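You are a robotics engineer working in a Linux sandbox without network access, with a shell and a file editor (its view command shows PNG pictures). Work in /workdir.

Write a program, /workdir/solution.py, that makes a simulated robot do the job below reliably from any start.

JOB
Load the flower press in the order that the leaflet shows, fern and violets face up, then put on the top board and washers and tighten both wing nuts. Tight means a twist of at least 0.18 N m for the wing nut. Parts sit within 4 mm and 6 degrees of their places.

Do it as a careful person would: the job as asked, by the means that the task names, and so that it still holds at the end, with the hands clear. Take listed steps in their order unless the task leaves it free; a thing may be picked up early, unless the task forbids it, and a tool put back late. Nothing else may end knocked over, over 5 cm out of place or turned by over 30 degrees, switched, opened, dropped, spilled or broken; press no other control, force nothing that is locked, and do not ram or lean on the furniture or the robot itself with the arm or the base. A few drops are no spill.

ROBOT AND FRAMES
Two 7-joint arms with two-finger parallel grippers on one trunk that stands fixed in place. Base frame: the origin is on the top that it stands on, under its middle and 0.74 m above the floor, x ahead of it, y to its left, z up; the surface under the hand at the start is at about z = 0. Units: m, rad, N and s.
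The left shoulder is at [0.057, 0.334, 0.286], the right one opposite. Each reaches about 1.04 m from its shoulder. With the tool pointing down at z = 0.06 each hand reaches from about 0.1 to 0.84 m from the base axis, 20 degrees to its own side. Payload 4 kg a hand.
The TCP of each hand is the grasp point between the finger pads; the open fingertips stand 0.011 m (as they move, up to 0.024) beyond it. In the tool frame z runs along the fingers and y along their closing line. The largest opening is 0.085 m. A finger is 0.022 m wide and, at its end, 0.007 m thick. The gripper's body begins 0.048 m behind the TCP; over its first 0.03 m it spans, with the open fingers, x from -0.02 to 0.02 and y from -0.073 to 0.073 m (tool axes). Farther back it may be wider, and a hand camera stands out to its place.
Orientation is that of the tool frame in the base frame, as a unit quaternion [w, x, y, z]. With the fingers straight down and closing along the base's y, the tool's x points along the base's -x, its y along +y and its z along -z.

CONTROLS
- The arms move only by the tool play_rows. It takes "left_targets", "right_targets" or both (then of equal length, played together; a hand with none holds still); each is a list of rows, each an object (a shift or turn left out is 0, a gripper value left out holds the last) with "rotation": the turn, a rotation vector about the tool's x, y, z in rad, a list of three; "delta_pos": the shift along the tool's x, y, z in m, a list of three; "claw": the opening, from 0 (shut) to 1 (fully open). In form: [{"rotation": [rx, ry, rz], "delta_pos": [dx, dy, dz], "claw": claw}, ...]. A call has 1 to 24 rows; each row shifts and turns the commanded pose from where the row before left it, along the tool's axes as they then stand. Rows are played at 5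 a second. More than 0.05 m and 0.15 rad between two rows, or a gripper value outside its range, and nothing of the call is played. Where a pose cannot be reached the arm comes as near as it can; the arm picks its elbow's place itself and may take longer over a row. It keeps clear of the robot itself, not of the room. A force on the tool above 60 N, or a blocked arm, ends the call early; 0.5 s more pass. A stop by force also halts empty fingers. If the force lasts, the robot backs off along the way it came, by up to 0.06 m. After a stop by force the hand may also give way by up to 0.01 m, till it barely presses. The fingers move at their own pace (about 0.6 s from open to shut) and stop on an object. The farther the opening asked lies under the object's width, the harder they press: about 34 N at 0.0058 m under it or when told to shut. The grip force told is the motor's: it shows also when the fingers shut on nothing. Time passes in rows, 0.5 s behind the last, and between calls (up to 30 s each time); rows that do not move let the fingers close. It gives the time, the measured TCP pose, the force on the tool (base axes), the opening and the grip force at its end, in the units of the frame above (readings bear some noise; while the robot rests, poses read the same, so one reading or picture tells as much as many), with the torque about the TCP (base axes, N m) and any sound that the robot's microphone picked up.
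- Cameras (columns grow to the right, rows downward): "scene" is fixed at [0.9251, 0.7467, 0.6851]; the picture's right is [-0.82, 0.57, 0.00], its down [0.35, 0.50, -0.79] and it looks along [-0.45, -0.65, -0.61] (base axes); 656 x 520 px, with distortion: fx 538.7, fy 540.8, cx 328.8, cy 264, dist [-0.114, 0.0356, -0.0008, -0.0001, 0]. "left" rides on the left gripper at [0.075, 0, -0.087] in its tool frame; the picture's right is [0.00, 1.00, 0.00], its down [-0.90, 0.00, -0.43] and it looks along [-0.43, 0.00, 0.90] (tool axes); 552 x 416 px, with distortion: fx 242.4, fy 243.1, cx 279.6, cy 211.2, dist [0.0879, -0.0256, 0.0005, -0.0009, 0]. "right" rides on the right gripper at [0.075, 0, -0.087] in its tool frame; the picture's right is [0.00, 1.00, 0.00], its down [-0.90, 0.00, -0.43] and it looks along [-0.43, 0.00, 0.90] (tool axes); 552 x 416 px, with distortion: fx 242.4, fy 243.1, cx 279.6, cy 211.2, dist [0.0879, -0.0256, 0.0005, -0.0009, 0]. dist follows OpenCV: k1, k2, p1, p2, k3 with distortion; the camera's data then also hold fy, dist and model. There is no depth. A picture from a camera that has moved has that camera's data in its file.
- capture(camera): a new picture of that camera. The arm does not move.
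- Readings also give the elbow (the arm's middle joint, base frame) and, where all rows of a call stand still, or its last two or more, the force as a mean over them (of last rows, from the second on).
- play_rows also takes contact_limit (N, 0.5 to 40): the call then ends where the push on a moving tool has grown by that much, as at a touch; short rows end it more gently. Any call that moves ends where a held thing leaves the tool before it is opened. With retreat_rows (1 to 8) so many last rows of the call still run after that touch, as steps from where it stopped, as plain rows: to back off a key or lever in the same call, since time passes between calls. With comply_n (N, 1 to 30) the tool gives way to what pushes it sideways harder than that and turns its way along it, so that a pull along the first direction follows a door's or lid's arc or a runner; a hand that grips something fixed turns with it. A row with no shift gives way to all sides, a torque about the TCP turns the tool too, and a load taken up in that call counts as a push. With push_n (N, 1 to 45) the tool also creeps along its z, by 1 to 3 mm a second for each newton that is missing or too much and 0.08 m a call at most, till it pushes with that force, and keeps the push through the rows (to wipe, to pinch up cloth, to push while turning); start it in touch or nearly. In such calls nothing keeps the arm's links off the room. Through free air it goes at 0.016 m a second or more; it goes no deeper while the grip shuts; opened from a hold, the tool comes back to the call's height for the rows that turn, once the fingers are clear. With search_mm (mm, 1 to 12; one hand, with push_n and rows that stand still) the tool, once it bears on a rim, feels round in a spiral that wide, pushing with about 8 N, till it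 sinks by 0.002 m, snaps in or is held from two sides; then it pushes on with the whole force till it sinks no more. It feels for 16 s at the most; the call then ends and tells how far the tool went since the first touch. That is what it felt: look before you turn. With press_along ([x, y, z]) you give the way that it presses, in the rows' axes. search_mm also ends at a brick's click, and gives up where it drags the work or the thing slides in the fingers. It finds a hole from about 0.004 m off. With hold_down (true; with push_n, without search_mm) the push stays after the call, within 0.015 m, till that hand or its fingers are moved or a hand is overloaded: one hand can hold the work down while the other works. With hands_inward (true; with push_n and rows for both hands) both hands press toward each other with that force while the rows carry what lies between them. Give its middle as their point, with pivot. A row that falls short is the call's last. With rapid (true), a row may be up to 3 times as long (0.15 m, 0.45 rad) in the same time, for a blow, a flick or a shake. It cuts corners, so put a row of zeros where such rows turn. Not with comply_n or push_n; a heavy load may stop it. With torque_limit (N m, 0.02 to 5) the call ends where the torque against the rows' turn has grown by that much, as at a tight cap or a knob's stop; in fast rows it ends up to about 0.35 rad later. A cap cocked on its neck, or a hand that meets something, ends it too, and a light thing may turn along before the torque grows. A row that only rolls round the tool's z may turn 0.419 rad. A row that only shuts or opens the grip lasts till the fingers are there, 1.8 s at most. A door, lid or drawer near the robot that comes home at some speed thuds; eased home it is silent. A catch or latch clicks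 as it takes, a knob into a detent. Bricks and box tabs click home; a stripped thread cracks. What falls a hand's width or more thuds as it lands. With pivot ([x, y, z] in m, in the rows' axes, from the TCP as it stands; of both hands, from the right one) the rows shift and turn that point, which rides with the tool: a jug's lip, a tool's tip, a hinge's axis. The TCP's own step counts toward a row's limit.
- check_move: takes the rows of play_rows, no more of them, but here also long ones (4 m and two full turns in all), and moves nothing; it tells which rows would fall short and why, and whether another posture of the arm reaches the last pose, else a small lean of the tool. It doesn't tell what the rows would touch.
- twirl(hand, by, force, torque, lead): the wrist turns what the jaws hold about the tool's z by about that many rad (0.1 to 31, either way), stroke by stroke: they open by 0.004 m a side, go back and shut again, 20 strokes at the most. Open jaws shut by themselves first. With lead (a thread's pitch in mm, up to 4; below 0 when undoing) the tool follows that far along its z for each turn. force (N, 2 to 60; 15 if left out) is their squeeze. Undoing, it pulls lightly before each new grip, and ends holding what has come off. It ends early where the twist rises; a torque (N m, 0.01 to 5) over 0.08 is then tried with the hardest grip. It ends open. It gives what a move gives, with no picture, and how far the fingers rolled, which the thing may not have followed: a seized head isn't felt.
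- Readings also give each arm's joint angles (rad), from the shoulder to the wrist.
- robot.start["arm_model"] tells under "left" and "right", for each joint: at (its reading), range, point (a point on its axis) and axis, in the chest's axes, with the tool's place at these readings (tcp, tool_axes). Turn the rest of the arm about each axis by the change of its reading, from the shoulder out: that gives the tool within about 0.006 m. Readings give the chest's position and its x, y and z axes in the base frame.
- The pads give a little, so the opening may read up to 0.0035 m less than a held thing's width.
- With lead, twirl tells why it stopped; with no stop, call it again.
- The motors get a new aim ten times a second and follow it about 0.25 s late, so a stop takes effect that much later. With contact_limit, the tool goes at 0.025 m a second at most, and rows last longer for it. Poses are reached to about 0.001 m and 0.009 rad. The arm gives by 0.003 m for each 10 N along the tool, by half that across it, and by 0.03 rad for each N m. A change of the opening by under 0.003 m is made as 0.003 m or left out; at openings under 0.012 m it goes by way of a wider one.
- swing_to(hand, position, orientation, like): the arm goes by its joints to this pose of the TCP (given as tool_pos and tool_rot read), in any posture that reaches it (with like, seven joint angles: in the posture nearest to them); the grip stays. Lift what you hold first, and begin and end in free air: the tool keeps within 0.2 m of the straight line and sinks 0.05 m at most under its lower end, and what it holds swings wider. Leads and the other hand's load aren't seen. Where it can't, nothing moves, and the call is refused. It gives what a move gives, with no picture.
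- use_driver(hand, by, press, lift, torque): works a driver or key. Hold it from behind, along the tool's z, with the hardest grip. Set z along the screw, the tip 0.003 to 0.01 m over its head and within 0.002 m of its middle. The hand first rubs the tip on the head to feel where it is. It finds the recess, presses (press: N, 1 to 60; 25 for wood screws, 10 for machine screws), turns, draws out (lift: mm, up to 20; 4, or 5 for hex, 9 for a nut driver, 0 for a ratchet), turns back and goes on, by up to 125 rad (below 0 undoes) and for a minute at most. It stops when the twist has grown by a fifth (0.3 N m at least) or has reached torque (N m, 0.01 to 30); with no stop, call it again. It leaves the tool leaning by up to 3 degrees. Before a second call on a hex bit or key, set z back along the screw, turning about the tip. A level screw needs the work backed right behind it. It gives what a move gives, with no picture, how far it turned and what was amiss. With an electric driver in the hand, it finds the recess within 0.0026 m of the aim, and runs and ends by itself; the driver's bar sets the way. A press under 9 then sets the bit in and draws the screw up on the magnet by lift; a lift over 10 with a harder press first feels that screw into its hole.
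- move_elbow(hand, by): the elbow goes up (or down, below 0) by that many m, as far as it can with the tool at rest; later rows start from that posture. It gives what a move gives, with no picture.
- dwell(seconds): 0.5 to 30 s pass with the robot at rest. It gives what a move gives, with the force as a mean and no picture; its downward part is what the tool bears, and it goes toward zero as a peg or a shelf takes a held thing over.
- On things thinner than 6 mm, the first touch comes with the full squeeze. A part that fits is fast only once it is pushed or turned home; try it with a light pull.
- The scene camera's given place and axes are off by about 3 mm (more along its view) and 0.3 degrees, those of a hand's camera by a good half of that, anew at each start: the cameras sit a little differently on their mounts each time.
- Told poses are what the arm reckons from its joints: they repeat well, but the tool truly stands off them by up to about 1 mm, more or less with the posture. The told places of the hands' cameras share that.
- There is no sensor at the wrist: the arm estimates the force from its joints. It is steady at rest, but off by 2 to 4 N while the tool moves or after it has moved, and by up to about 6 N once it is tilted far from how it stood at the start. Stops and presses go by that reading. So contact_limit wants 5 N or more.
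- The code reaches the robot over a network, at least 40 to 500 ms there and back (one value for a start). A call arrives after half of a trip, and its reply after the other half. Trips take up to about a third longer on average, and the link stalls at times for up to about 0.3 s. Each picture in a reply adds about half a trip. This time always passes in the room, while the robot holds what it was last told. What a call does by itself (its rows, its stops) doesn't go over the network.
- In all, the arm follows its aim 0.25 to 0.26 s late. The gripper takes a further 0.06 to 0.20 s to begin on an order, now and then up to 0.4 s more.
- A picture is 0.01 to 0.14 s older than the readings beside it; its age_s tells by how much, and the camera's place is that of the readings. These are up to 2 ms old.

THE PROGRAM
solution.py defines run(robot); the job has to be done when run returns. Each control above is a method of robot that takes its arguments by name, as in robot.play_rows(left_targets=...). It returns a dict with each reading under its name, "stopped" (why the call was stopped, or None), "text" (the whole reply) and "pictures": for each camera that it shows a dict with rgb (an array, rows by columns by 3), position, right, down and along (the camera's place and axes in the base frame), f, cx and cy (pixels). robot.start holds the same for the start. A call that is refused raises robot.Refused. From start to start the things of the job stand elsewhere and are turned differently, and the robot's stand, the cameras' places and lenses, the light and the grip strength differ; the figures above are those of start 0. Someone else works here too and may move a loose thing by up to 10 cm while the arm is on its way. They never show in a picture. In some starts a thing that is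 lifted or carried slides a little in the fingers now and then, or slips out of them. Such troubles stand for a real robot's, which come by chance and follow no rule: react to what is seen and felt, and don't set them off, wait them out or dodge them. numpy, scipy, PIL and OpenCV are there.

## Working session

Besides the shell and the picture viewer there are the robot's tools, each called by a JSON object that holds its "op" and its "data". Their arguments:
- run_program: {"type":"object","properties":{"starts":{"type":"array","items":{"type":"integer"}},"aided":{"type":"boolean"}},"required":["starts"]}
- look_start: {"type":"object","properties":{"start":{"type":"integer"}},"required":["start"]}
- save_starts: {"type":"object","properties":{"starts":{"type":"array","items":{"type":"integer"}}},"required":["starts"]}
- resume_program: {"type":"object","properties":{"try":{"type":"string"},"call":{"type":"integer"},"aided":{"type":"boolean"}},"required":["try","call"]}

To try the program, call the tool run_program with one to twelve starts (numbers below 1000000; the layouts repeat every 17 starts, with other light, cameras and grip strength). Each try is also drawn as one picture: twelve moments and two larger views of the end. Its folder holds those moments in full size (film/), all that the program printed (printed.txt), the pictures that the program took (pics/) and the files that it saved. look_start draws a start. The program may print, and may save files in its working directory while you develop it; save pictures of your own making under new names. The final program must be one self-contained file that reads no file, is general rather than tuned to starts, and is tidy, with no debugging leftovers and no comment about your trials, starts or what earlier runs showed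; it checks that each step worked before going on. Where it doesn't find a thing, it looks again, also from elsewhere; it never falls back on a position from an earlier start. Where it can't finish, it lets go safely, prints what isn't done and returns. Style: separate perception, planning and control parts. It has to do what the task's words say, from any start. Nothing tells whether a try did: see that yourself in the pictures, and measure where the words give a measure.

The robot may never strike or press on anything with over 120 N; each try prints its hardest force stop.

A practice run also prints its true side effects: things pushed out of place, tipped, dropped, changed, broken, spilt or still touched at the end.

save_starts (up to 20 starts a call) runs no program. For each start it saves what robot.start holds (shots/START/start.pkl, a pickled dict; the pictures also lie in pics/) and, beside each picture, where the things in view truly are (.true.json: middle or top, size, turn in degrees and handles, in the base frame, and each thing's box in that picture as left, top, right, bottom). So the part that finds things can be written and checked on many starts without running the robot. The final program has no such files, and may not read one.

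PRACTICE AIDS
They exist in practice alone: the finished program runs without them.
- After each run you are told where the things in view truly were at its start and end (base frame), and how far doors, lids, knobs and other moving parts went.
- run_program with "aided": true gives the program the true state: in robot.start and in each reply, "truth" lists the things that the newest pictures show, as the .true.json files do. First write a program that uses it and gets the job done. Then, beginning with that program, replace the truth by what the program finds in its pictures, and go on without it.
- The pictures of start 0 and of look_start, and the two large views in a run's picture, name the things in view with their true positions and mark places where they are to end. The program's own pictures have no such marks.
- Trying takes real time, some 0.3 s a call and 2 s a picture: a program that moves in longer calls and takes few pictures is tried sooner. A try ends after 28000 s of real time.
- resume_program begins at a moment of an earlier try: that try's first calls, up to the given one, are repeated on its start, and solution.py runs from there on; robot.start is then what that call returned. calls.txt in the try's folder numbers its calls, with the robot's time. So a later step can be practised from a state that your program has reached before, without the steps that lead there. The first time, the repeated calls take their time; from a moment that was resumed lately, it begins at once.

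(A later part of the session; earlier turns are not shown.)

```bash
cd /workdir && ls runs | tail -12 && grep -h EXP runs/050_start*/trace.txt | head -120; cat dev/exp_aim.py
```

```text
048_start1735
049_start1736
049_start1737
049_start1738
049_start1739
049_start1740
050_start1722
050_start1724
050_start1725
050_start1731
050_start1733
050_start1737
 299.1 w  319 EXP washer left d -0.7 0.0 short -0.1 e 0.1 -0.4 tilt0 -2 held [-0.4  0.1 18.5] stud [390.   58.7  64. ] F [-0.2  0.3  0.1]
 306.6 w  329 EXP washer left d -1.4 0.0 short -0.4 e 0.0 -0.3 tilt0 -2 held [-0.4 -0.1 18.5] stud [390.2  58.9  64. ] F [ 0.2 -0.8  0.7]
 314.3 w  345 EXP washer left d -2.1 0.0 short -0.9 e 0.3 -0.1 tilt0 -2 held [-0.5 -0.1 18.5] stud [390.   58.6  64. ] F [ 1.5 -0.7  1.5]
 321.7 w  360 EXP washer left d -2.8 0.0 short 4.5 e -0.2 0.0 tilt0 -2 held [-0.4 -0.1 18.5] stud [389.9  58.6  64. ] F [ 0.3 -0.8  0.5]
 329.0 w  375 EXP washer left d 0.0 0.0 short 3.8 e -0.0 0.2 tilt0 -2 held [-0.4  0.1 18.5] stud [390.   58.9  64. ] F [ 0.4 -0.3  0. ]
 361.4 w  424 EXP washer left d -0.7 0.0 short -0.6 e -0.4 0.2 tilt0 -2 held [-0.4  0.  19.7] stud [444.2 -74.1  64. ] F [0.8 0.3 1.1]
 369.3 w  438 EXP washer left d -1.4 0.0 short -0.8 e 0.1 -0.0 tilt0 -1 held [-0.5  0.  19.6] stud [444.3 -74.1  64. ] F [-0.3  0.4  1.8]
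 376.5 w  455 EXP washer left d -2.1 0.0 short 5.0 e -0.2 -0.4 tilt0 -1 held [-0.4  0.  19.7] stud [444.1 -74.2  64. ] F [ 0.1 -0.7  1.6]
 384.6 w  474 EXP washer left d 0.0 0.0 short 3.8 e 0.1 -0.0 tilt0 -1 held [-0.5 -0.  19.6] stud [444.5 -74.2  64. ] F [ 0.2 -0.2  1.8]
 427.6 w  527 EXP wing nut left d -0.7 0.0 short -0.3 e -0.2 -0.3 tilt0 3 held [ 0.3  0.1 28.3] stud [389.8  59.6  48.2] F [ 0.4 -0.1  0.4]
 436.3 w  541 EXP wing nut left d -1.4 0.0 short -1.0 e 0.1 0.3 tilt0 3 held [ 0.3  0.1 28.3] stud [389.7  59.7  48.2] F [-0.1 -1.5  0.7]
 444.8 w  554 EXP wing nut left d -2.1 0.0 short 0.0 e 0.7 0.0 tilt0 1 held [ 0.3  0.1 28.3] stud [389.5  59.7  48.2] F [0.  0.8 2.1]
 455.6 w  570 EXP wing nut left d -2.8 0.0 short 4.1 e 0.3 0.1 tilt0 2 held [ 0.3  0.1 28.3] stud [389.5  59.7  48.2] F [0.2 0.4 1.2]
 465.5 w  583 EXP wing nut left d 0.0 0.0 short -0.6 e -0.1 -0.2 tilt0 1 held [ 0.3  0.1 28.3] stud [389.4  59.9  48.2] F [0.6 0.  0.1]
 472.6 w  594 EXP wing nut left d 0.7 0.0 short 4.0 e -0.2 -0.1 tilt0 2 held [ 0.3  0.2 28.3] stud [389.1  59.8  48.2] F [ 0.3 -0.1  1.7]
 517.7 w  646 EXP wing nut left d -0.7 0.0 short -0.6 e 0.0 -0.1 tilt0 3 held [-0.2 -0.  27.7] stud [443.4 -73.6  48.2] F [-0.3 -0.2 -0.6]
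 525.2 w  660 EXP wing nut left d -1.4 0.0 short -0.8 e -0.1 -0.2 tilt0 2 held [-0.2 -0.1 27.7] stud [442.9 -73.2  48.2] F [-0.2 -2.   2. ]
 533.6 w  674 EXP wing nut left d -2.1 0.0 short 0.7 e 0.5 -0.5 tilt0 -1 held [ 0.2 -0.1 28. ] stud [442.8 -72.8  48.2] F [ 1.3 -2.6  2.1]
 544.5 w  692 EXP wing nut left d -2.8 0.0 short 4.5 e -0.0 -0.2 tilt0 -1 held [ 0.1 -0.3 27.9] stud [441.6 -71.4  48.2] F [-0.6 -0.4  2.4]
 552.4 w  705 EXP wing nut left d 0.0 0.0 short 3.6 e -0.2 -0.0 tilt0 -2 held [ 0.  -0.1 27.9] stud [441.6 -71.4  48.2] F [ 0.4 -0.2  0.6]
 363.6 w  386 EXP washer left d -0.7 0.0 short 0.1 e 0.1 0.2 tilt0 -5 held [-0.1  0.  19.9] stud [395.  -30.9  64. ] F [-0.2  0.5 -1.1]
 372.4 w  405 EXP washer left d -1.4 0.0 short 4.7 e -0.8 0.7 tilt0 -4 held [-0.1 -0.  19.9] stud [395.1 -30.9  64. ] F [ 2.7 -1.   0.3]
 380.4 w  417 EXP washer left d 0.0 0.0 short -0.7 e 0.2 -0.0 tilt0 -6 held [-0.   0.2 19.9] stud [395.1 -31.   64. ] F [-3.   0.2 -1.6]
 388.9 w  430 EXP washer left d 0.7 0.0 short -1.2 e -0.1 -0.3 tilt0 -6 held [-0.   0.  19.9] stud [395.  -30.7  64. ] F [ 0.5 -1.7 -1.5]
 396.3 w  446 EXP washer left d 1.4 0.0 short 0.5 e -0.6 0.3 tilt0 -5 held [-0.   0.2 19.9] stud [395.  -30.8  64. ] F [ 0.4 -0.7 -0.3]
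 434.6 w  498 EXP washer left d -0.7 0.0 short -1.2 e 0.0 0.0 tilt0 -1 held [ 0.2  0.1 19.1] stud [496.1  70.8  64. ] F [-1.3 -0.4  1.9]
 442.6 w  508 EXP washer left d -1.4 0.0 short -0.1 e 0.3 0.1 tilt0 -0 held [ 0.2  0.  19. ] stud [495.7  70.7  64. ] F [ 0.7 -1.2  0.4]
 450.3 w  522 EXP washer left d -2.1 0.0 short -1.4 e 0.2 0.2 tilt0 -0 held [ 0.2  0.1 19.1] stud [496.1  70.5  64. ] F [ 0.2 -2.8  0.7]
 458.2 w  537 EXP washer left d -2.8 0.0 short 3.6 e 0.5 -0.2 tilt0 -0 held [ 0.2  0.  19. ] stud [495.5  70.8  64. ] F [2.1 0.4 0.3]
 467.7 w  555 EXP washer left d 0.0 0.0 short 3.8 e -0.3 -0.0 tilt0 -1 held [ 0.3  0.1 19.1] stud [496.  71.  64.] F [ 0.1 -0.3  2. ]
 508.5 w  606 EXP wing nut left d -0.7 0.0 short 3.5 e 0.1 -0.4 tilt0 6 held [ 0.   0.  28.8] stud [396.1 -31.2  48.2] F [0.2 0.2 0.7]
 518.7 w  619 EXP wing nut left d -1.4 0.0 short 4.5 e -0.2 0.2 tilt0 5 held [-0.   0.2 28.8] stud [395.7 -31.3  48.2] F [0.5 0.8 1.3]
 528.8 w  633 EXP wing nut left d -2.1 0.0 short 4.5 e -0.3 0.3 tilt0 6 held [ 0.   0.1 28.8] stud [395.9 -30.9  48.2] F [-1.   0.9  0.5]
 536.1 w  645 EXP wing nut left d -2.8 0.0 short 4.3 e -0.0 0.2 tilt0 5 held [ 0.   0.2 28.8] stud [395.7 -31.   48.2] F [ 0.5 -0.4  0.5]
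 543.0 w  655 EXP wing nut left d 0.0 0.0 short 3.2 e -0.4 -0.1 tilt0 5 held [ 0.   0.2 28.8] stud [395.8 -31.1  48.2] F [ 0.  -0.8  2.3]
 550.5 w  667 EXP wing nut left d 0.7 0.0 short -0.9 e -0.3 0.3 tilt0 5 held [ 0.   0.3 28.8] stud [395.9 -30.8  48.2] F [-1.1 -2.   0.5]
 561.1 w  683 EXP wing nut left d 1.4 0.0 short -0.1 e -0.6 -0.4 tilt0 8 held [ 0.6  0.1 29.2] stud [396.3 -30.9  48.2] F [ 1.  -3.7 -0.9]
 665.8 w  801 EXP wing nut right d -0.7 0.0 short 0.5 e 0.3 -0.2 tilt0 4 held [-0.3  0.5 28.2] stud [497.1  72.2  48.2] F [-0.9 -1.2  0. ]
 673.3 w  810 EXP wing nut right d -1.4 0.0 short -0.3 e 0.5 -0.3 tilt0 3 held [-0.2  0.4 28.3] stud [497.6  72.6  48.2] F [-0.5  0.3 -0.7]
 680.8 w  822 EXP wing nut right d -2.1 0.0 short -0.1 e 0.2 0.1 tilt0 4 held [-0.3  0.5 28.2] stud [497.3  72.6  48.2] F [0.7 0.7 2. ]
 689.5 w  836 EXP wing nut right d -2.8 0.0 short 4.1 e -0.1 0.1 tilt0 3 held [-0.2  0.3 28.2] stud [496.9  72.1  48.2] F [ 0.9 -0.5  1. ]
 698.8 w  850 EXP wing nut right d 0.0 0.0 short 3.0 e -0.4 0.5 tilt0 3 held [-0.3  0.5 28.2] stud [496.8  72.4  48.2] F [ 0.4  0.5 -0.5]
 353.3 w  374 EXP washer left d -0.7 0.0 short 0.3 e -0.0 0.5 tilt0 -1 held [-0.2  0.4 19.3] stud [401.5  49.3  64. ] F [-0.5  2.   1.9]
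 365.7 w  395 EXP washer left d -1.4 0.0 short -0.0 e 0.3 0.3 tilt0 -1 held [-0.2  0.3 19.4] stud [401.4  49.6  64. ] F [-1.6 -1.5  3. ]
 374.9 w  415 EXP washer left d -2.1 0.0 short 4.9 e 0.3 -0.4 tilt0 -2 held [-0.3  0.3 19.3] stud [401.6  50.4  64. ] F [-0.9 -0.2  1.3]
 383.1 w  431 EXP washer left d 0.0 0.0 short -0.9 e -0.2 -0.2 tilt0 -1 held [-0.3  0.3 19.3] stud [401.4  49.9  64. ] F [ 0.1 -2.   0.2]
 392.2 w  449 EXP washer left d 0.7 0.0 short 4.6 e 0.1 -0.1 tilt0 -1 held [-0.2  0.3 19.3] stud [401.4  49.9  64. ] F [ 0.1 -0.3  1.5]
 430.0 w  506 EXP washer left d -0.7 0.0 short -1.1 e 0.4 -0.2 tilt0 -1 held [-0.9  0.3 19.5] stud [450.7 -85.1  64. ] F [ 1.6 -0.3 -0.5]
 439.6 w  519 EXP washer left d -1.4 0.0 short -0.6 e -0.2 -0.0 tilt0 1 held [-1.9  0.3 18.8] stud [450.7 -84.8  64. ] F [-0.7  2.1  1.6]
 449.1 w  534 EXP washer left d -2.1 0.0 short -0.1 e 0.3 -0.3 tilt0 0 held [-1.8  0.3 18.8] stud [450.8 -84.8  64. ] F [0.7 0.2 0.3]
 457.8 w  552 EXP washer left d -2.8 0.0 short 0.1 e 0.2 0.8 tilt0 2 held [-1.9  0.4 18.7] stud [450.7 -84.9  64. ] F [ 0.1 -1.3  1.3]
 466.3 w  571 EXP washer left d 0.0 0.0 short 3.3 e -0.2 0.1 tilt0 1 held [-1.9  0.3 18.8] stud [450.3 -83.9  64. ] F [-1.5  0.7  5.8]
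 599.2 w  724 EXP wing nut right d -0.7 0.0 short -0.7 e -0.2 -0.1 tilt0 5 held [ 0.9 -0.3 29. ] stud [447.7 -83.7  48.2] F [0.2 1.4 0.1]
 608.1 w  740 EXP wing nut right d -1.4 0.0 short 4.8 e -0.1 0.5 tilt0 6 held [ 1.  -0.2 29.1] stud [447.6 -85.8  48.2] F [-0.9  0.3  1.7]
 616.5 w  754 EXP wing nut right d 0.0 0.0 short -0.2 e 0.0 0.3 tilt0 5 held [ 0.9 -0.2 29. ] stud [447.8 -85.8  48.2] F [ 1.   0.5 -0.4]
 625.1 w  767 EXP wing nut right d 0.7 0.0 short 0.0 e 0.2 0.2 tilt0 5 held [ 1.  -0.2 29.1] stud [448.1 -85.7  48.2] F [0.3 0.1 1.1]
 633.1 w  779 EXP wing nut right d 1.4 0.0 short 4.8 e -0.0 0.7 tilt0 3 held [ 1.  -0.2 29.1] stud [448.3 -85.7  48.2] F [-1.  -1.1  2.6]
 692.5 w  847 EXP wing nut left d -0.7 0.0 short 5.6 e -0.2 0.1 tilt0 5 held [-0.2  0.3 28.1] stud [402.1  50.3  48.2] F [-0.3 -0.5  1.8]
 700.6 w  859 EXP wing nut left d -1.4 0.0 short 5.3 e 0.0 -0.1 tilt0 5 held [-0.3  0.4 28. ] stud [402.3  50.1  48.2] F [-0.4 -0.5  1.1]
 710.0 w  873 EXP wing nut left d -2.1 0.0 short 5.3 e 0.2 -0.0 tilt0 5 held [-0.2  0.3 28. ] stud [402.1  50.2  48.2] F [0.7 1.  0.5]
 718.0 w  885 EXP wing nut left d -2.8 0.0 short 5.5 e 0.1 0.0 tilt0 5 held [-0.2  0.3 28. ] stud [401.9  50.2  48.2] F [-1.2  1.9 -0.9]
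 726.4 w  898 EXP wing nut left d 0.0 0.0 short 4.5 e 0.3 0.4 tilt0 5 held [-0.3  0.4 28. ] stud [402.3  50.3  48.2] F [ 0.  -0.1 -0.9]
 738.5 w  913 EXP wing nut left d 0.7 0.0 short 4.7 e 0.3 0.0 tilt0 5 held [-0.2  0.4 28. ] stud [402.3  50.5  48.2] F [-0.4 -0.6  1.2]
 748.0 w  928 EXP wing nut left d 1.4 0.0 short 4.6 e -0.3 0.3 tilt0 5 held [-0.2  0.3 28. ] stud [402.2  50.4  48.2] F [-0.2  0.1 -1.6]
 340.6 w  371 EXP washer left d -0.7 0.0 short -0.5 e -0.3 -0.2 tilt0 -4 held [-0.2  0.2 19. ] stud [356.7  65.4  64. ] F [-0.9 -1.4 -0.6]
 348.0 w  382 EXP washer left d -1.4 0.0 short -0.9 e 0.3 0.2 tilt0 -3 held [-0.2  0.1 19. ] stud [356.4  65.3  64. ] F [1.2 2.  0.3]
 355.2 w  394 EXP washer left d -2.1 0.0 short 0.3 e 0.3 -0.2 tilt0 -1 held [-0.3  0.2 19. ] stud [356.5  65.5  64. ] F [ 0.4 -0.1  0. ]
 364.8 w  413 EXP washer left d -2.8 0.0 short 0.4 e 0.5 0.1 tilt0 -3 held [-0.2  0.2 19. ] stud [356.5  65.5  64. ] F [0.7 0.6 1. ]
 373.5 w  431 EXP washer left d 0.0 0.0 short 4.5 e -0.2 -0.6 tilt0 -5 held [-0.   0.2 19.1] stud [356.6  65.8  64. ] F [0.4 1.3 0.1]
 403.2 w  481 EXP washer left d -0.7 0.0 short 0.4 e -0.1 -0.2 tilt0 -3 held [-0.2  0.2 19.4] stud [452.5 -41.6  64. ] F [-0.6 -1.5  1. ]
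 410.8 w  492 EXP washer left d -1.4 0.0 short -1.6 e 0.4 -0.0 tilt0 -2 held [-0.1  0.2 19.5] stud [452.8 -42.   64. ] F [ 0.7 -1.6 -0.6]
 418.4 w  505 EXP washer left d -2.1 0.0 short -0.4 e 0.4 0.2 tilt0 -2 held [-0.2  0.1 19.4] stud [452.4 -41.7  64. ] F [ 1.7 -0.1  1.4]
 427.9 w  524 EXP washer left d -2.8 0.0 short 3.7 e 0.6 -0.1 tilt0 -3 held [-0.2  0.1 19.5] stud [452.4 -41.5  64. ] F [0.8 0.1 6.1]
 435.3 w  538 EXP washer left d 0.0 0.0 short 5.7 e -1.3 0.5 tilt0 -25 held [-0.5  0.6 18.9] stud [452.9 -41.8  64. ] F [-0.6 -0.5  1.4]
 505.9 w  643 EXP wing nut left d -0.7 0.0 short 3.7 e 0.6 0.2 tilt0 4 held [-0.5  0.1 28.6] stud [356.4  65.9  48.2] F [ 0.6  0.3 -0.2]
 514.6 w  655 EXP wing nut left d -1.4 0.0 short -0.6 e 0.4 -0.0 tilt0 6 held [-0.6  0.3 28.6] stud [356.1  65.9  48.2] F [-0.1 -0.7  0.7]
 523.8 w  669 EXP wing nut left d -2.1 0.0 short -0.7 e 0.6 0.1 tilt0 5 held [-0.6  0.4 28.6] stud [356.4  65.9  48.2] F [ 0.7  1.6 -0.6]
 531.4 w  681 EXP wing nut left d -2.8 0.0 short 0.6 e 0.6 0.0 tilt0 3 held [-0.5  0.3 28.7] stud [356.3  66.1  48.2] F [ 4.9 -4.1  2.2]
 539.0 w  696 EXP wing nut left d 0.0 0.0 short 3.8 e -0.1 0.7 tilt0 3 held [-0.5  0.2 28.7] stud [355.6  67.1  48.2] F [-0.9 -1.1 -1.3]
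 477.2 w  553 EXP washer left d -0.7 0.0 short -0.7 e -0.2 -0.2 tilt0 -2 held [-0.7 -0.4 18.8] stud [397.1  63.8  64. ] F [ 1.3 -1.5  1. ]
 484.7 w  566 EXP washer left d -1.4 0.0 short -0.6 e -0.0 -0.1 tilt0 -3 held [ 0.2 -0.5 19.5] stud [397.2  63.4  64. ] F [-0.1  0.   2.2]
 492.8 w  580 EXP washer left d -2.1 0.0 short -0.0 e 0.7 -0.3 tilt0 -2 held [ 0.2 -0.4 19.4] stud [396.7  63.3  64. ] F [0.1 0.3 2.3]
 502.4 w  600 EXP washer left d -2.8 0.0 short 0.5 e 0.9 0.2 tilt0 -2 held [ 0.2 -0.4 19.5] stud [396.4  63.3  64. ] F [ 1.4 -2.7  1.4]
 509.9 w  616 EXP washer left d 0.0 0.0 short -0.2 e 0.4 0.2 tilt0 -3 held [ 0.2 -0.5 19.4] stud [395.   64.6  64. ] F [ 0.1  0.3 -0.1]
 516.8 w  628 EXP washer left d 0.7 0.0 short 4.9 e 0.1 0.3 tilt0 -2 held [ 0.1 -0.4 19.4] stud [394.8  64.1  64. ] F [-0.4  0.7  1.2]
 549.0 w  676 EXP washer left d -0.7 0.0 short -0.6 e -0.2 -0.2 tilt0 -1 held [-1.  -0.5 18.7] stud [492.5 -41.5  64. ] F [ 0.7 -0.7 -0.3]
 556.3 w  689 EXP washer left d -1.4 0.0 short -0.2 e -0.1 -0.1 tilt0 -2 held [-1.  -0.5 18.7] stud [492.8 -41.7  64. ] F [ 1.2 -0.6 -0.6]
 563.6 w  706 EXP washer left d -2.1 0.0 short -0.1 e 0.5 -0.4 tilt0 -2 held [-1.  -0.4 18.7] stud [492.5 -41.6  64. ] F [-0.5  0.7  1.9]
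 571.3 w  723 EXP washer left d -2.8 0.0 short 5.5 e -0.1 -0.3 tilt0 -2 held [-1.  -0.5 18.7] stud [491.8 -40.6  64. ] F [-0.2 -0.9  1.4]
 578.4 w  735 EXP washer left d 0.0 0.0 short -0.9 e -0.4 0.0 tilt0 -2 held [-1.  -0.4 18.7] stud [491.7 -40.8  64. ] F [0.9 2.  0.4]
 587.6 w  752 EXP washer left d 0.7 0.0 short 4.9 e -0.4 0.2 tilt0 -2 held [-1.  -0.5 18.7] stud [491.9 -40.7  64. ] F [-2.2 -0.1  0.5]
 624.8 w  800 EXP wing nut left d -0.7 0.0 short -1.1 e 0.6 -0.4 tilt0 5 held [-0.2 -0.5 29. ] stud [393.4  65.7  48.2] F [-0.1  0.6  0.1]
 632.2 w  813 EXP wing nut left d -1.4 0.0 short -1.2 e -0.0 -0.4 tilt0 3 held [ 0.  -0.7 29.1] stud [393.3  66.   48.2] F [ 0.1 -3.   2.2]
 639.9 w  827 EXP wing nut left d -2.1 0.0 short 0.6 e 0.5 0.1 tilt0 0 held [ 0.1 -0.5 29.2] stud [392.6  66.3  48.2] F [ 2.2 -1.6  3.1]
 648.9 w  842 EXP wing nut left d -2.8 0.0 short 4.1 e -0.3 -0.2 tilt0 0 held [ 0.2 -0.6 29.2] stud [391.   66.8  48.2] F [0.  0.9 0.8]
 657.1 w  854 EXP wing nut left d 0.0 0.0 short 4.7 e 0.3 0.0 tilt0 -1 held [-0.  -0.5 29.1] stud [391.   67.   48.2] F [ 0.9 -0.1  0.1]
 730.2 w  948 EXP wing nut right d -0.7 0.0 short 3.9 e 0.4 0.5 tilt0 3 held [ 1.1  0.9 30.1] stud [489.9 -37.7  48.2] F [0.7 0.7 0.4]
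 737.1 w  961 EXP wing nut right d -1.4 0.0 short 5.0 e -0.0 0.1 tilt0 3 held [ 1.2  1.  30.1] stud [490.5 -37.6  48.2] F [-0.2 -0.2  0.6]
 744.2 w  974 EXP wing nut right d -2.1 0.0 short 4.7 e -0.1 -0.1 tilt0 3 held [ 1.1  1.  30. ] stud [489.9 -38.   48.2] F [-0.5 -0.5  1.5]
 750.9 w  986 EXP wing nut right d -2.8 0.0 short 4.6 e 0.7 -0.2 tilt0 3 held [ 1.1  1.1 30.1] stud [489.9 -37.8  48.2] F [-0.7 -1.   0.8]
 760.9 w 1000 EXP wing nut right d 0.0 0.0 short -0.7 e 0.3 0.2 tilt0 3 held [ 1.2  1.  30.1] stud [490.2 -37.8  48.2] F [-0.4  0.3 -0.9]
 770.0 w 1018 EXP wing nut right d 0.7 0.0 short -0.6 e -0.1 -0.0 tilt0 5 held [ 1.  1. 30.] stud [490.7 -37.5  48.2] F [-1.1  1.2  0.5]
 402.0 w  446 EXP washer right d -0.7 0.0 short -0.4 e -0.0 0.2 tilt0 -5 held [-0.6  0.  19.4] stud [451.7 -88.1  64. ] F [ 0.4 -0.4  0.8]
 413.2 w  470 EXP washer right d -1.4 0.0 short 4.8 e -0.2 0.2 tilt0 -5 held [-0.7  0.2 19.3] stud [451.4 -88.1  64. ] F [-0.2 -1.3  1.7]
 420.9 w  482 EXP washer right d 0.0 0.0 short -0.2 e 0.4 0.0 tilt0 -5 held [-0.7 -0.  19.3] stud [451.7 -88.1  64. ] F [-1.4 -0.2  1.2]
 429.0 w  493 EXP washer right d 0.7 0.0 short -0.1 e -0.2 -0.0 tilt0 -5 held [-0.7  0.  19.3] stud [451.7 -88.1  64. ] F [ 0.1 -0.3  1.1]
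 436.6 w  506 EXP washer right d 1.4 0.0 short 5.0 e 0.5 -0.2 tilt0 -5 held [-0.7 -0.1 19.3] stud [451.9 -87.8  64. ] F [0.5 2.6 0.6]
 486.0 w  568 EXP washer left d -0.7 0.0 short 0.1 e 0.0 -0.6 tilt0 0 held [-0.8 -0.1 19.4] stud [452.   52.2  64. ] F [0.2 0.1 1.6]
 494.3 w  578 EXP washer left d -1.4 0.0 short -1.2 e 0.2 -0.1 tilt0 -1 held [-0.8  0.  19.5] stud [452.1  52.2  64. ] F [-1.8 -0.2 -0.2]
 503.2 w  594 EXP washer left d -2.1 0.0 short 0.4 e 0.6 -0.5 tilt0 -0 held [-0.8 -0.1 19.5] stud [452.1  52.6  64. ] F [-0.5 -2.1 -1.1]
 511.9 w  612 EXP washer left d -2.8 0.0 short 4.9 e 0.2 -0.2 tilt0 1 held [-0.8 -0.2 19.4] stud [451.8  52.6  64. ] F [-1.8 -0.5  0.5]
 521.0 w  628 EXP washer left d 0.0 0.0 short 4.9 e 0.7 -0.0 tilt0 -0 held [-0.7 -0.1 19.5] stud [451.8  52.6  64. ] F [0.2 0.8 0.8]
 607.6 w  728 EXP wing nut left d -0.7 0.0 short 4.4 e -0.1 -0.1 tilt0 1 held [-0.7 -0.8 27.7] stud [451.4  54.7  48.2] F [-0.3  0.2 -0.4]
 615.1 w  740 EXP wing nut left d -1.4 0.0 short 4.5 e -0.0 0.4 tilt0 1 held [-0.7 -0.7 27.7] stud [451.6  54.2  48.2] F [-0.6  1.5  0.1]
 623.7 w  752 EXP wing nut left d -2.1 0.0 short 4.4 e 0.3 0.1 tilt0 1 held [-0.8 -0.7 27.6] stud [451.5  54.5  48.2] F [ 0.2 -0.9  0.8]
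 631.3 w  764 EXP wing nut left d -2.8 0.0 short 4.5 e 0.6 0.4 tilt0 1 held [-0.8 -0.8 27.6] stud [451.7  54.5  48.2] F [-1.6  1.   0.6]
 639.4 w  778 EXP wing nut left d 0.0 0.0 short -1.3 e 0.4 0.3 tilt0 -0 held [-0.7 -0.7 27.7] stud [451.4  54.5  48.2] F [-1.7 -3.   1.2]
 647.3 w  792 EXP wing nut left d 0.7 0.0 short -0.5 e -0.4 -0.1 tilt0 1 held [-0.8 -0.8 27.6] stud [450.   54.9  48.2] F [ 3.   1.1 -0.6]
 655.1 w  806 EXP wing nut left d 1.4 0.0 short 4.2 e 0.2 0.5 tilt0 2 held [-0.7 -0.4 27.7] stud [448.5  54.3  48.2] F [-0.6  0.7  1.1]
 740.8 w  941 EXP wing nut left d -0.7 0.0 short 4.8 e 0.4 -0.3 tilt0 8 held [-0.3 -0.3 27.8] stud [451.9 -90.7  48.2] F [ 1.3 -0.3  2.2]

def tilt_of(view,arm):
    g=arm.held.carried_by(view.tool); p=Patch(view,middle_of(g))
    g.axes=turn_z(g.yaw)
    sp=np.array([.002,.002,0,0,1.0,0]) if g.kind=='washer' else np.array([.002,.002,0,1.0,0,0])
    f=refine_brass([p],g,sp,200); n=view.tool.axes.T@f.axes[:,2]
    return np.degrees(np.arctan2(n[0],-n[2]))
_thread=Hands.thread_on
def thread_on(self,arm,final_height,end,turned):
    if end is None: return _thread(self,arm,final_height,end,turned)
    kind=arm.held.kind
    def trial(dx,dy):
        arm.go(self.pose_over(arm, STUD_TOP + HOVER + 0.025, end, turned))
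        v=arm.look(); t=tilt_of(v,arm)
        thing=follow_brass(v.behind(*[corners_of(self.layout.seat("washer", self.layout.stack_top, e)) for e in (0, 1)]*(kind!='washer')),arm.held.carried_by(v.tool)); arm.held=thing.seen_from(v.tool)
        f=self.scout.pinpoint_stud(v.behind(corners_of(thing)), end, kind == "wing nut")
        aside = arm.frame.axes @ [dx,dy, 0] / 1000
        arm.go(shifted(self.pose_over(arm, STUD_TOP + HOVER, end, turned), aside))
        arm.settle(shifted(self.pose_over(arm, STUD_TOP + HOVER, end, turned), aside))
        goal = shifted(self.pose_over(arm, STUD_TOP-0.0055, end, turned), aside)
        f0=np.array(arm.reading('wrist_force'))
        short=arm.lower(goal, step=0.0007)
        e=arm.frame.axes.T@(arm.pose-goal)[:3]*1000
        T('EXP',kind,arm.name,f'd {dx:.1f} {dy:.1f} short {short*1000:.1f} e {e[0]:.1f} {e[1]:.1f} tilt0 {t:.0f} held',arm.held.position*1000,'stud',f.position*1000,'F',np.array(arm.reading('wrist_force'))-f0)
        arm.go(shifted(self.pose_over(arm, STUD_TOP + HOVER, end, turned), aside),step=0.004)
        return short<0.002
    good=[]
    if trial(-0.7,0): good.append(-0.7)
    for seq in ((-1.4,-2.1,-2.8),(0,0.7,1.4)):
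        for dx in seq:
            if trial(dx,0): good.append(dx)
            elif good: break
    c=np.mean(good) if good else -0.7
    PROBES[:]=[(c,0),(c,0),(c-1,0),(c+1,0),(c,1),(c,-1)]
    return _thread(self,arm,final_height,end,turned)
Hands.thread_on=thread_on
Job.tighten_both=lambda s: None
ATTEMPTS=3
```

```bash
cd /workdir && cat src/41_skills.py
```

```text
# ======================================================================================
# The job: taking things and putting them on the press
# ======================================================================================

HOVER = 0.005                           # between the studs' tips and what is about to go over them
PUSHING_GAP = 0.012                     # the fingers pass a stud, but not the washer on it
MOST_GIVE = np.radians(7)               # a tight nut, with the press under it, turns less than this when it is tried
PINCH_TURNS = np.radians([9, -9, 18, -18, 4.5, -4.5, 13.5, -13.5, 22.5])
PROBES = [(0, 0), (0, 0), (1.3, 0), (-1.3, 0), (0, 1.1), (0, -1.1), (2.5, 0), (-2.5, 0)]    # mm, in tool axes


class Hands:
    """The skills: each one looks before it acts and raises Trouble when it does not work out."""

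    def __init__(self, arms, layout, scout):
        self.arms, self.layout, self.scout = arms, layout, scout
        self.pushes = []                # (place, direction) of the pushes and drags that have been tried
        self.misses = []                # where the thing lay at each of the latest grasps that failed
        self.run_down = set()           # the ends of the press whose nuts have been screwed down on their washers

    def lift(self, arm, thing, grasp):
        self.misses.append(copy.copy(thing))
        arm.close_on(grasp, thing)
        arm.go(raised(arm.command, 0.02), raised(arm.command, max(0.05, TRAVEL_HEIGHT - arm.command[2])))
        self.misses.clear()

    def eludes_fingers(self, thing):
        return sum(apart(thing, miss) < 0.008 for miss in self.misses) > 1

    def take_layer(self, layer):
        """Takes the layer that is thought to lie there. Returns the arm, or None if the layer is on the stack."""
        layout, examined = self.layout, False
        plain = layer in layout.layers
        for _ in range(6):
            layout.layers[:] = [other for other in layout.layers if other is not layer]
            if not plain and not examined:
                layer, examined = self.scout.examine_layer(layer), True
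                if layout.note_if_seated(layer):
                    return None
            options = [Option(arm, [raised(grasp.pose, 0.085)], [grasp.pose], grasp.cost, grasp.opening)
                       for grasp in layer_grasps(layer, layout) for arm in self.arms]
            if examined and (self.eludes_fingers(layer) or layout.is_propped(layer)
                             or not any(feasible(ranked(options)))):
                self.work_free(layer)
                plain = examined = False
                continue
            arm = begin(ranked(options)).arm
            view = arm.look()
            seen = recognise_box([view], layout.leaflet, layer, LYING + [0, 0, 0.004 * (not examined), 0, 0, 0])
            if examined and not (seen or has_its_colour(view, layer)):
                raise NotThere(f"the {layer.kind} is not where it was")
            layer, plain = seen or layer, seen and seen.score > 0.8
            if not (plain or examined):
                continue
            for grasp in sorted(layer_grasps(layer, layout), key=lambda grasp: grasp.cost):
                if (alike(raised(grasp.pose, 0.085), arm.command, 0.025, 0.12)
                        and arm.planner(grasp.opening).allows(grasp.pose, at_work=True)):
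                    self.lift(arm, layer, grasp)
                    self.check_face(arm)
                    return arm
        raise Trouble(f"the {layer.kind} cannot be taken as it lies")

    def check_face(self, arm):
        """Turns a held fern or violet blotter over onto a rack if it shows its plain face."""
        blotter = arm.held.carried_by(arm.frame)
        if blotter.kind in ("fern blotter", "violet blotter") and not shows_its_print(arm.look(), blotter):
            self.put_aside(self.hand_over(arm))
            raise Trouble(f"the {blotter.kind} lay face down and had to be turned over")

    def first_looks(self, spot):
        looks = [np.array([*(middle_of(spot) + 0.015 * UP), yaw, pitch, 0])
                 for yaw in ALL_YAWS for pitch in (0, 0.35, -0.35, 0.7)]
        return [Option(arm, pair, cost=40 * abs(look[4]) + 2 * rank, gap=0.065)
                for look in looks for arm in self.arms for rank, pair in enumerate(look_pairs(look))]

    def take_brass(self, spot, kind):
        """Takes the washer or nut that is thought to lie there. Returns the arm, or None if it is on a stud."""
        part, options = spot, self.first_looks(spot)
        for looks in range(7):
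            option = begin(ranked(options))
            arm, part = option.arm, self.measure_brass(option.arm, part, option.free[1])
            if part.kind != kind:
                raise NotThere(f"this is no {kind}")
            if self.layout.note_if_seated(part):
                self.scout.brass.remove(part)
                return None
            options, at_hand = [], []
            for grasp in brass_grasps(part, self.layout):
                work, pairs = [grasp.pose, raised(grasp.pose, 0.03)], look_pairs(grasp.pose)
                options += [Option(hand, pair, work, grasp.cost + 2 * rank, 0.065)
                            for hand in self.arms for rank, pair in enumerate(pairs)]
                if alike(pairs[0][1], arm.command, 0.03, 0.2):
                    at_hand.append(Option(arm, [], work, grasp.cost - 15 * (1 + looks), grasp.opening, grasp))
            best = None if self.eludes_fingers(part) else next(feasible(ranked(options + at_hand)), None)
            if best in at_hand:
                self.scout.brass.remove(part)
                if kind == "washer" and abs(part.position[2] - PEG_COLLAR) < 0.004:
                    self.layout.pegs.append(part.position + 0.004 * UP)
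                (self.pinch_washer if best.detail.feel else self.lift)(arm, part, best.detail)
                return arm
            if best is None:
                self.work_free(part)
                options = self.first_looks(part)
        raise Trouble(f"the {kind} cannot be taken as it lies")

    def pinch_washer(self, arm, washer, grasp):
        """Takes a washer off level ground. Its rim gives a hold only here and there, so the hand tries round it."""
        with suppress(BadGrip):
            return self.lift(arm, washer, grasp)
        for turned in PINCH_TURNS:
            arm.set_gap(0.05)
            patch = Patch(arm.look().behind(*self.layout.fitted_spaces()), middle_of(washer))
            washer = refine_brass([patch], washer, np.array([0.006, 0.006, 0, 0, 0, 0]))
            if washer.score < 0.6:
                break
            again = [other for other in washer_grasps(washer, self.layout, [grasp.pose[3] - washer.yaw + turned])
                     if arm.planner(other.opening).can_work(arm.command, arm.joints, [other.pose])]
            if again:
                with suppress(BadGrip):
                    return self.lift(arm, washer, min(again, key=lambda other: other.cost))
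        raise Trouble("the washer does not stay between the fingertips")

    def work_free(self, thing):
        """Lets the fingers get at a thing: it is pushed, slid or toppled, or the press is drawn away from it."""
        def repeats(start, end):
            return sum(np.linalg.norm(start[:3] - place) < 0.012 and unit(end[:3] - start[:3]) @ way > 0.9
                       for place, way in self.pushes)

        layout, moved, planners = self.layout, thing, [arm.planner(0.06, alone=True) for arm in self.arms]
        self.misses.clear()
        if thing.kind == "wing nut":
            ways, act, gap = sweeps(thing, layout, planners), Arm.sweep, SWEEP_GAP
        elif thing.kind in LAYER_SIZE and len(layout.press_bears(thing)):
            ways, act, gap, moved = tugs(thing, layout), Arm.tug, TUG_GAP, layout.press
        elif thing.kind in LAYER_SIZE and thing.tilt > STANDING:
            ways, act, gap = topples(thing, layout), Arm.sweep, DRAG_GAP
        else:
            ways, act, gap = drags(thing, layout, planners), Arm.drag, DRAG_GAP
        option = begin(ranked([Option(arm, [raised(start, 0.06)], [start, end, raised(end, 0.07)],
                                      cost + 150 * repeats(start, end), gap)
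                               for cost, start, end in ways for arm in self.arms]))
        start, end = option.work[:2]
        self.pushes.append((start[:3], unit(end[:3] - start[:3])))
        act(option.arm, start, end)
        moved.position = moved.position + 0.8 * (end - start)[:3]
        if moved is not thing:
            self.scout.locate_press()

    def measure_brass(self, arm, guess, second_pose):
        """Looks at a brass part from here and from a second pose, and notes what it is and how it lies."""
        known = self.scout.brass
        known.remove(guess)
        expected = middle_of(guess)
        views = [arm.look()]
        spots = [spot for spot in self.scout.brass_spots(views[0], min(expected[2], BASE_SIZE[2]))
                 if spot.score > 0.2 and apart(spot, guess) < 0.13 and all(apart(spot, part) > 0.012 for part in known)]
        if spots:
            found = middle_of(min(spots, key=lambda spot: apart(spot, guess)))
            follow = shifted(second_pose, found - expected)
            if np.linalg.norm(found - expected) > 0.012 and arm.planner().allows(follow):
                second_pose = follow
            arm.go(second_pose)
            views = [view.behind(*self.layout.fitted_spaces()) for view in (views[0], arm.look())]
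            part = self.layout.settled(fit_brass(views, found), views[1].eye)
            if part.score > 0.6:
                known.append(part)
                return part
        raise NotThere("no brass part lies where one was expected")

    def hand_over(self, giver):
        """Passes a nut or a layer to the other hand, which takes it the right way up. Returns that arm."""
        taker, kind, options = giver.other, giver.held.kind, []
        meetings, width = (layer_meetings, LAYER_SIZE[kind][1]) if kind in LAYER_SIZE else (nut_meetings, NUT_SPAN)
        for cost, offered, pose in meetings(giver.held, giver.side):
            taking = next(ranked([Option(taker, [backed(pose, 0.07)], [pose], gap=width + 0.014)]), None)
            if taking:
                options.append(Option(giver, [offered, backed(offered, 0.07)], cost=cost, detail=taking))
        option = begin(ranked(options))
        hold = giver.held.carried_by(tool_frame(option.free[0])).seen_from(tool_frame(option.detail.work[0]))
        begin(iter([option.detail]), together=True)
        self.watch_held(giver)
        thing = giver.held.carried_by(giver.frame)
        taker.take_over(pose_for(hold, thing), width)
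        if kind in LAYER_SIZE:
            taker.hold(thing.moved(-LAYER_SIZE[kind][2] * UP, [np.pi, 0, 0]), 0.0)
        else:
            taker.hold(thing, WING_TIP_HEIGHT)
        giver.let_go(0.008)
        giver.go(backed(giver.command, 0.07))
        return taker

    def watch_held(self, arm):
        """Looks at what the hand holds and follows a slide. Returns the view, and how far the thing had slid."""
        view, before = arm.look(), arm.held
        guess = before.carried_by(view.tool)
        if before.kind in LAYER_SIZE:
            thing = fit_box([view], guess, HELD)
            found = thing.score > 0.45
        else:
            washers = [corners_of(self.layout.seat("washer", self.layout.stack_top, end)) for end in (0, 1)]
            thing = follow_brass(view.behind(*washers * (before.kind == "wing nut")), guess)
            found = thing.score > 0.5
        if not (found and arm.grips):
            raise BadGrip(f"the {before.kind} does not sit in the fingers as it should")
        arm.held = thing.seen_from(view.tool)
        return view.behind(corners_of(thing)), np.linalg.norm(corners_of(thing) - corners_of(guess), axis=1).max()

    def pose_over(self, arm, underside, end, turned):
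        return pose_for(arm.held, self.layout.seat(arm.held.kind, underside, end, turned))

    def carry_to_press(self, arm, final_height, end):
        """Measures the press and brings what the hand holds above it. Returns the turn that it will go on with.

        A washer is kept level on the way, as it works out of a pinch by the pads' corners when it is tilted.
        """
        for _ in range(3):
            press, options = self.layout.press, []
            for turned in np.pi / 2 * np.arange(4):
                hover, down = (self.pose_over(arm, height, end, turned) for height in (STUD_TOP + HOVER, final_height))
                if abs(wrap(hover[3] - press.yaw, np.pi)) < np.pi / 4:
                    outward = end is not None and heading(hover[3]) @ (hover[:3] - press.position) < 0
                    pitch = hover[4] * (arm.held.kind == "washer")
                    lookouts = cross_lookouts(press) if end is None else [press_lookout(press, hover[3], pitch)]
                    options += [Option(arm, [lookout, raised(hover, 0.025)], [hover, down],
                                       10 * outward + 6 * (rank > 1), detail=turned)
                                for rank, lookout in enumerate(lookouts)]
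            turned = begin(ranked(options)).detail
            if self.scout.measure_press(self.watch_held(arm)[0]):
                arm.travel(self.pose_over(arm, STUD_TOP + HOVER + 0.025, end, turned))
                return turned
            if self.layout.press is press:
                break
        raise Trouble("the press is not where it was")

    def thread_on(self, arm, final_height, end, turned):
        """Lowers what the hand holds over the studs, aiming anew and feeling round if it misses, and lets go."""
        is_brass = end is not None
        for attempt, probe in enumerate(PROBES):
            if is_brass:
                arm.go(self.pose_over(arm, STUD_TOP + HOVER + 0.025, end, turned))
                self.scout.pinpoint_stud(self.watch_held(arm)[0], end, arm.held.kind == "wing nut")
            arm.go(self.pose_over(arm, STUD_TOP + HOVER, end, turned))
            self.watch_held(arm)
            aside = arm.frame.axes @ [*probe, 0] / 1000
            arm.settle(shifted(self.pose_over(arm, STUD_TOP + HOVER, end, turned), aside))
            goal = shifted(self.pose_over(arm, final_height, end, turned), aside)
            if arm.lower(goal, step=0.003) > 0.002 and is_brass and arm.lower(goal, step=0.003) > 0.005 and attempt > 3:
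                arm.feel_round()
            short = arm.pose[2] - goal[2]
            if self.has_gone_on(arm, short):
                arm.let_go()
                arm.go(raised(arm.command, 0.03), raised(arm.command, TRAVEL_HEIGHT - arm.command[2]))
                return
            if is_brass and short > 0.003:
                arm.note_miss()
            arm.rise(0.016 if short < 0.005 else HOVER)
        raise Trouble(f"the {arm.held.kind} does not go over the studs")

    def has_gone_on(self, arm, short):
        """Whether the held thing is over the studs, now that the hand is this much short of its goal."""
        if arm.held.kind in LAYER_SIZE:
            return short < 0.005
        view, slide = self.watch_held(arm)
        if arm.held.kind == "washer":
            return slide < 0.004 and short < 0.005 and not misses_stud(view, arm.held.carried_by(view.tool))
        return slide < 0.004 and (short < 0.002 or short < 0.007 and stud_in_bore(view, arm.held.carried_by(view.tool)))

    def release_height(self, arm):
        """As low over the stack as the underside of a held thing gets without the fingertips touching."""
        underside = -LAYER_SIZE[arm.held.kind][2] if arm.held.kind in LAYER_SIZE else 0.0
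        overhang = underside - arm.held.to_local(fingertip_points(arm.gap))[:, 2].min()
        return self.layout.stack_top + 0.001 + (0.0 if arm.held.kind == "top board" else max(overhang, 0.0))

    def place_layer(self, arm):
        turned = self.carry_to_press(arm, self.release_height(arm), None)
        self.thread_on(arm, self.release_height(arm), None, turned)

    def place_brass(self, arm, end):
        final_height = STUD_TOP - FREE_RUN - 0.002 if arm.held.kind == "wing nut" else self.release_height(arm)
        turned = self.carry_to_press(arm, final_height, end)
        self.thread_on(arm, final_height, end, turned)

    def seen_on_stud(self, views, kind, end):
        """The washer or the nut on a stud, if these views show it there; else None."""
        layout = self.layout
        if kind == "washer":
            guesses = [layout.seat(kind, layout.stack_top, end)]
        else:
            guesses = [layout.seat(kind, height, end, turned) for turned in ALL_YAWS[:12]
                       for height in (STUD_TOP - FREE_RUN - 0.001, layout.stack_top + WASHER_THICKNESS)]
        patches = [Patch(view, middle_of(guesses[0])) for view in views]
        guess = max(guesses, key=lambda guess: sum(patch.support(guess) for patch in patches))
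        part = refine_brass(patches, guess, np.array([0.002, 0.002, 0.002, 0, 0, 0.2 * (kind != "washer")]))
        wings = part.to_world([[(side * out, 0, up) for out, up in (WING_OUTLINE[2:5] * 0.9)] for side in (1, -1)])
        credible = (part.position[2] > layout.stack_top - 0.003 if kind == "washer"
                    else patches[0].evidence_at(wings).mean(axis=1).min() > -0.2)
        return part if part.score > 0.45 and credible and apart(part, guess) < 0.006 else None

    def is_on_stud(self, arm, view, kind, end):
        """Whether this arm's view shows such a part on the stud. A washer that has caught on it is pushed down."""
        part, seat = self.seen_on_stud([view], kind, end), self.layout.seat(kind, self.layout.stack_top, end)
        if part and kind == "washer" and part.position[2] > seat.position[2] + 0.0035:
            tips = seat.position + (0.003 + fingertip_depth(PUSHING_GAP)) * UP
            poses = [np.array([*tips, yaw, 0, 0]) for yaw in ALL_YAWS]
            option = begin(ranked([Option(arm, [raised(pose, 0.04)], [pose], gap=PUSHING_GAP) for pose in poses]))
            arm.straddle(Grasp(option.work[0], PUSHING_GAP, PUSHING_GAP))
            arm.rise(0.04)
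        return bool(part)

    def put_aside(self, arm):
        """Sets what the hand holds down on a rack; a nut upright, or so that the next grasp can do that."""
        with suppress(BadGrip):
            self.watch_held(arm)
        others = [part.position for part in self.scout.brass]
        ways = (nut_set_downs(arm.held, arm.gap, self.layout, others) if arm.held.kind == "wing nut"
                else flat_set_downs(arm.held, self.layout, others))
        option = begin(ranked([Option(arm, [raised(pose, 0.06)], [pose], cost) for cost, pose in ways]))
        self.set_down(arm, option.work[0])

    def set_down(self, arm, pose):
        arm.go(raised(pose, 0.02))
        arm.lower(raised(pose, -0.001), step=0.002)
        thing = arm.held.carried_by(arm.frame)
        (self.layout.layers if thing.kind in LAYER_SIZE else self.scout.brass).append(thing)
        arm.let_go()
        arm.go(raised(arm.command, 0.03), raised(arm.command, 0.07))

    def stop_options(self, holder, end):
        press, stud = self.layout.press, studs_of(self.layout.press)[end]
        poses = stop_poses(self.layout, stud)
        planner = Planner(holder.side, holder.kinematics, Layout(), turning_sweep(holder.other.side, stud), STOP_GAP)
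        return [Option(holder, [press_lookout(press, press.yaw + turned), raised(pose, 0.06)], [pose],
                       20 * abs(pose[4]) + 3000 * max(0.0, 0.04 - room), STOP_GAP)
                for pose, room in zip(poses, planner.clearance(poses, at_work=True)) if room > 0
                for turned in (0, np.pi)]

    def steady_press(self, end):
        """Sets one hand's fingers as a stop for the press, clear of the nut at this end. Returns that arm."""
        layout = self.layout
        for _ in range(3):
            option = begin(ranked([option for arm in self.arms for option in self.stop_options(arm, end)]))
            press, holder = layout.press, option.arm
            if self.scout.measure_press(holder.look()):
                stop = tool_frame(option.work[0]).seen_from(press).carried_by(layout.press)
                pose = tool_pose(stop.position, stop.axes)
                holder.travel(raised(pose, 0.06), work=[pose])
                holder.lift_elbow()
                holder.straddle(Grasp(pose, STOP_GAP, STOP_GAP))
                inward = unit(np.cross(UP, layout.press.position - studs_of(layout.press)[end]))
                holder.go(shifted(holder.command, STOP_PLAY * inward))
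                return holder
        raise Trouble("the press does not stay in its place")

    def measure_nut_on_stud(self, worker, end):
        above = studs_of(self.layout.press)[end] + 0.02 * UP
        options = [Option(worker, pair, cost=6 * rank, gap=0.06) for yaw in ALL_YAWS[::2]
                   for rank, pair in enumerate(look_pairs(np.array([*above, yaw, 0, 0])))]
        second_pose = begin(ranked(options, together=True), together=True).free[1]
        views = [worker.look()]
        worker.go(second_pose)
        nut = self.seen_on_stud(views + [worker.look()], "wing nut", end)
        if nut is None:
            raise NotThere("the wing nut is not on its stud")
        return nut

    def tighten_nut(self, worker, end):
        """Turns a nut till it feels tight. Returns whether it had been run down before and has hardly given now."""
        nut, seat = self.measure_nut_on_stud(worker, end), self.layout.stack_top + WASHER_THICKNESS
        seated, firm = end in self.run_down, False
        options = [Option(worker, [raised(first, 0.04)], stroke, cost, NUT_GAP, first)
                   for cost, first, stroke in nut_strokes(nut, seat, worker.side)]
        option = begin(ranked(options, together=True), together=True)
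        worker.straddle(Grasp(option.detail, 2 * HUB_RADIUS, NUT_GAP))
        worker.turn_tight(option.detail[3] - option.work[-1][3] - FEELING_TURN, seated)
        self.run_down.add(end)
        worker.let_go(NUT_GAP - worker.gap)
        worker.command = worker.pose
        worker.get_clear()
        with suppress(NotThere):
            firm = seated and abs(wrap(self.measure_nut_on_stud(worker, end).yaw - nut.yaw, np.pi)) < MOST_GIVE
        with suppress(Trouble):
            worker.park()
        return firm
```

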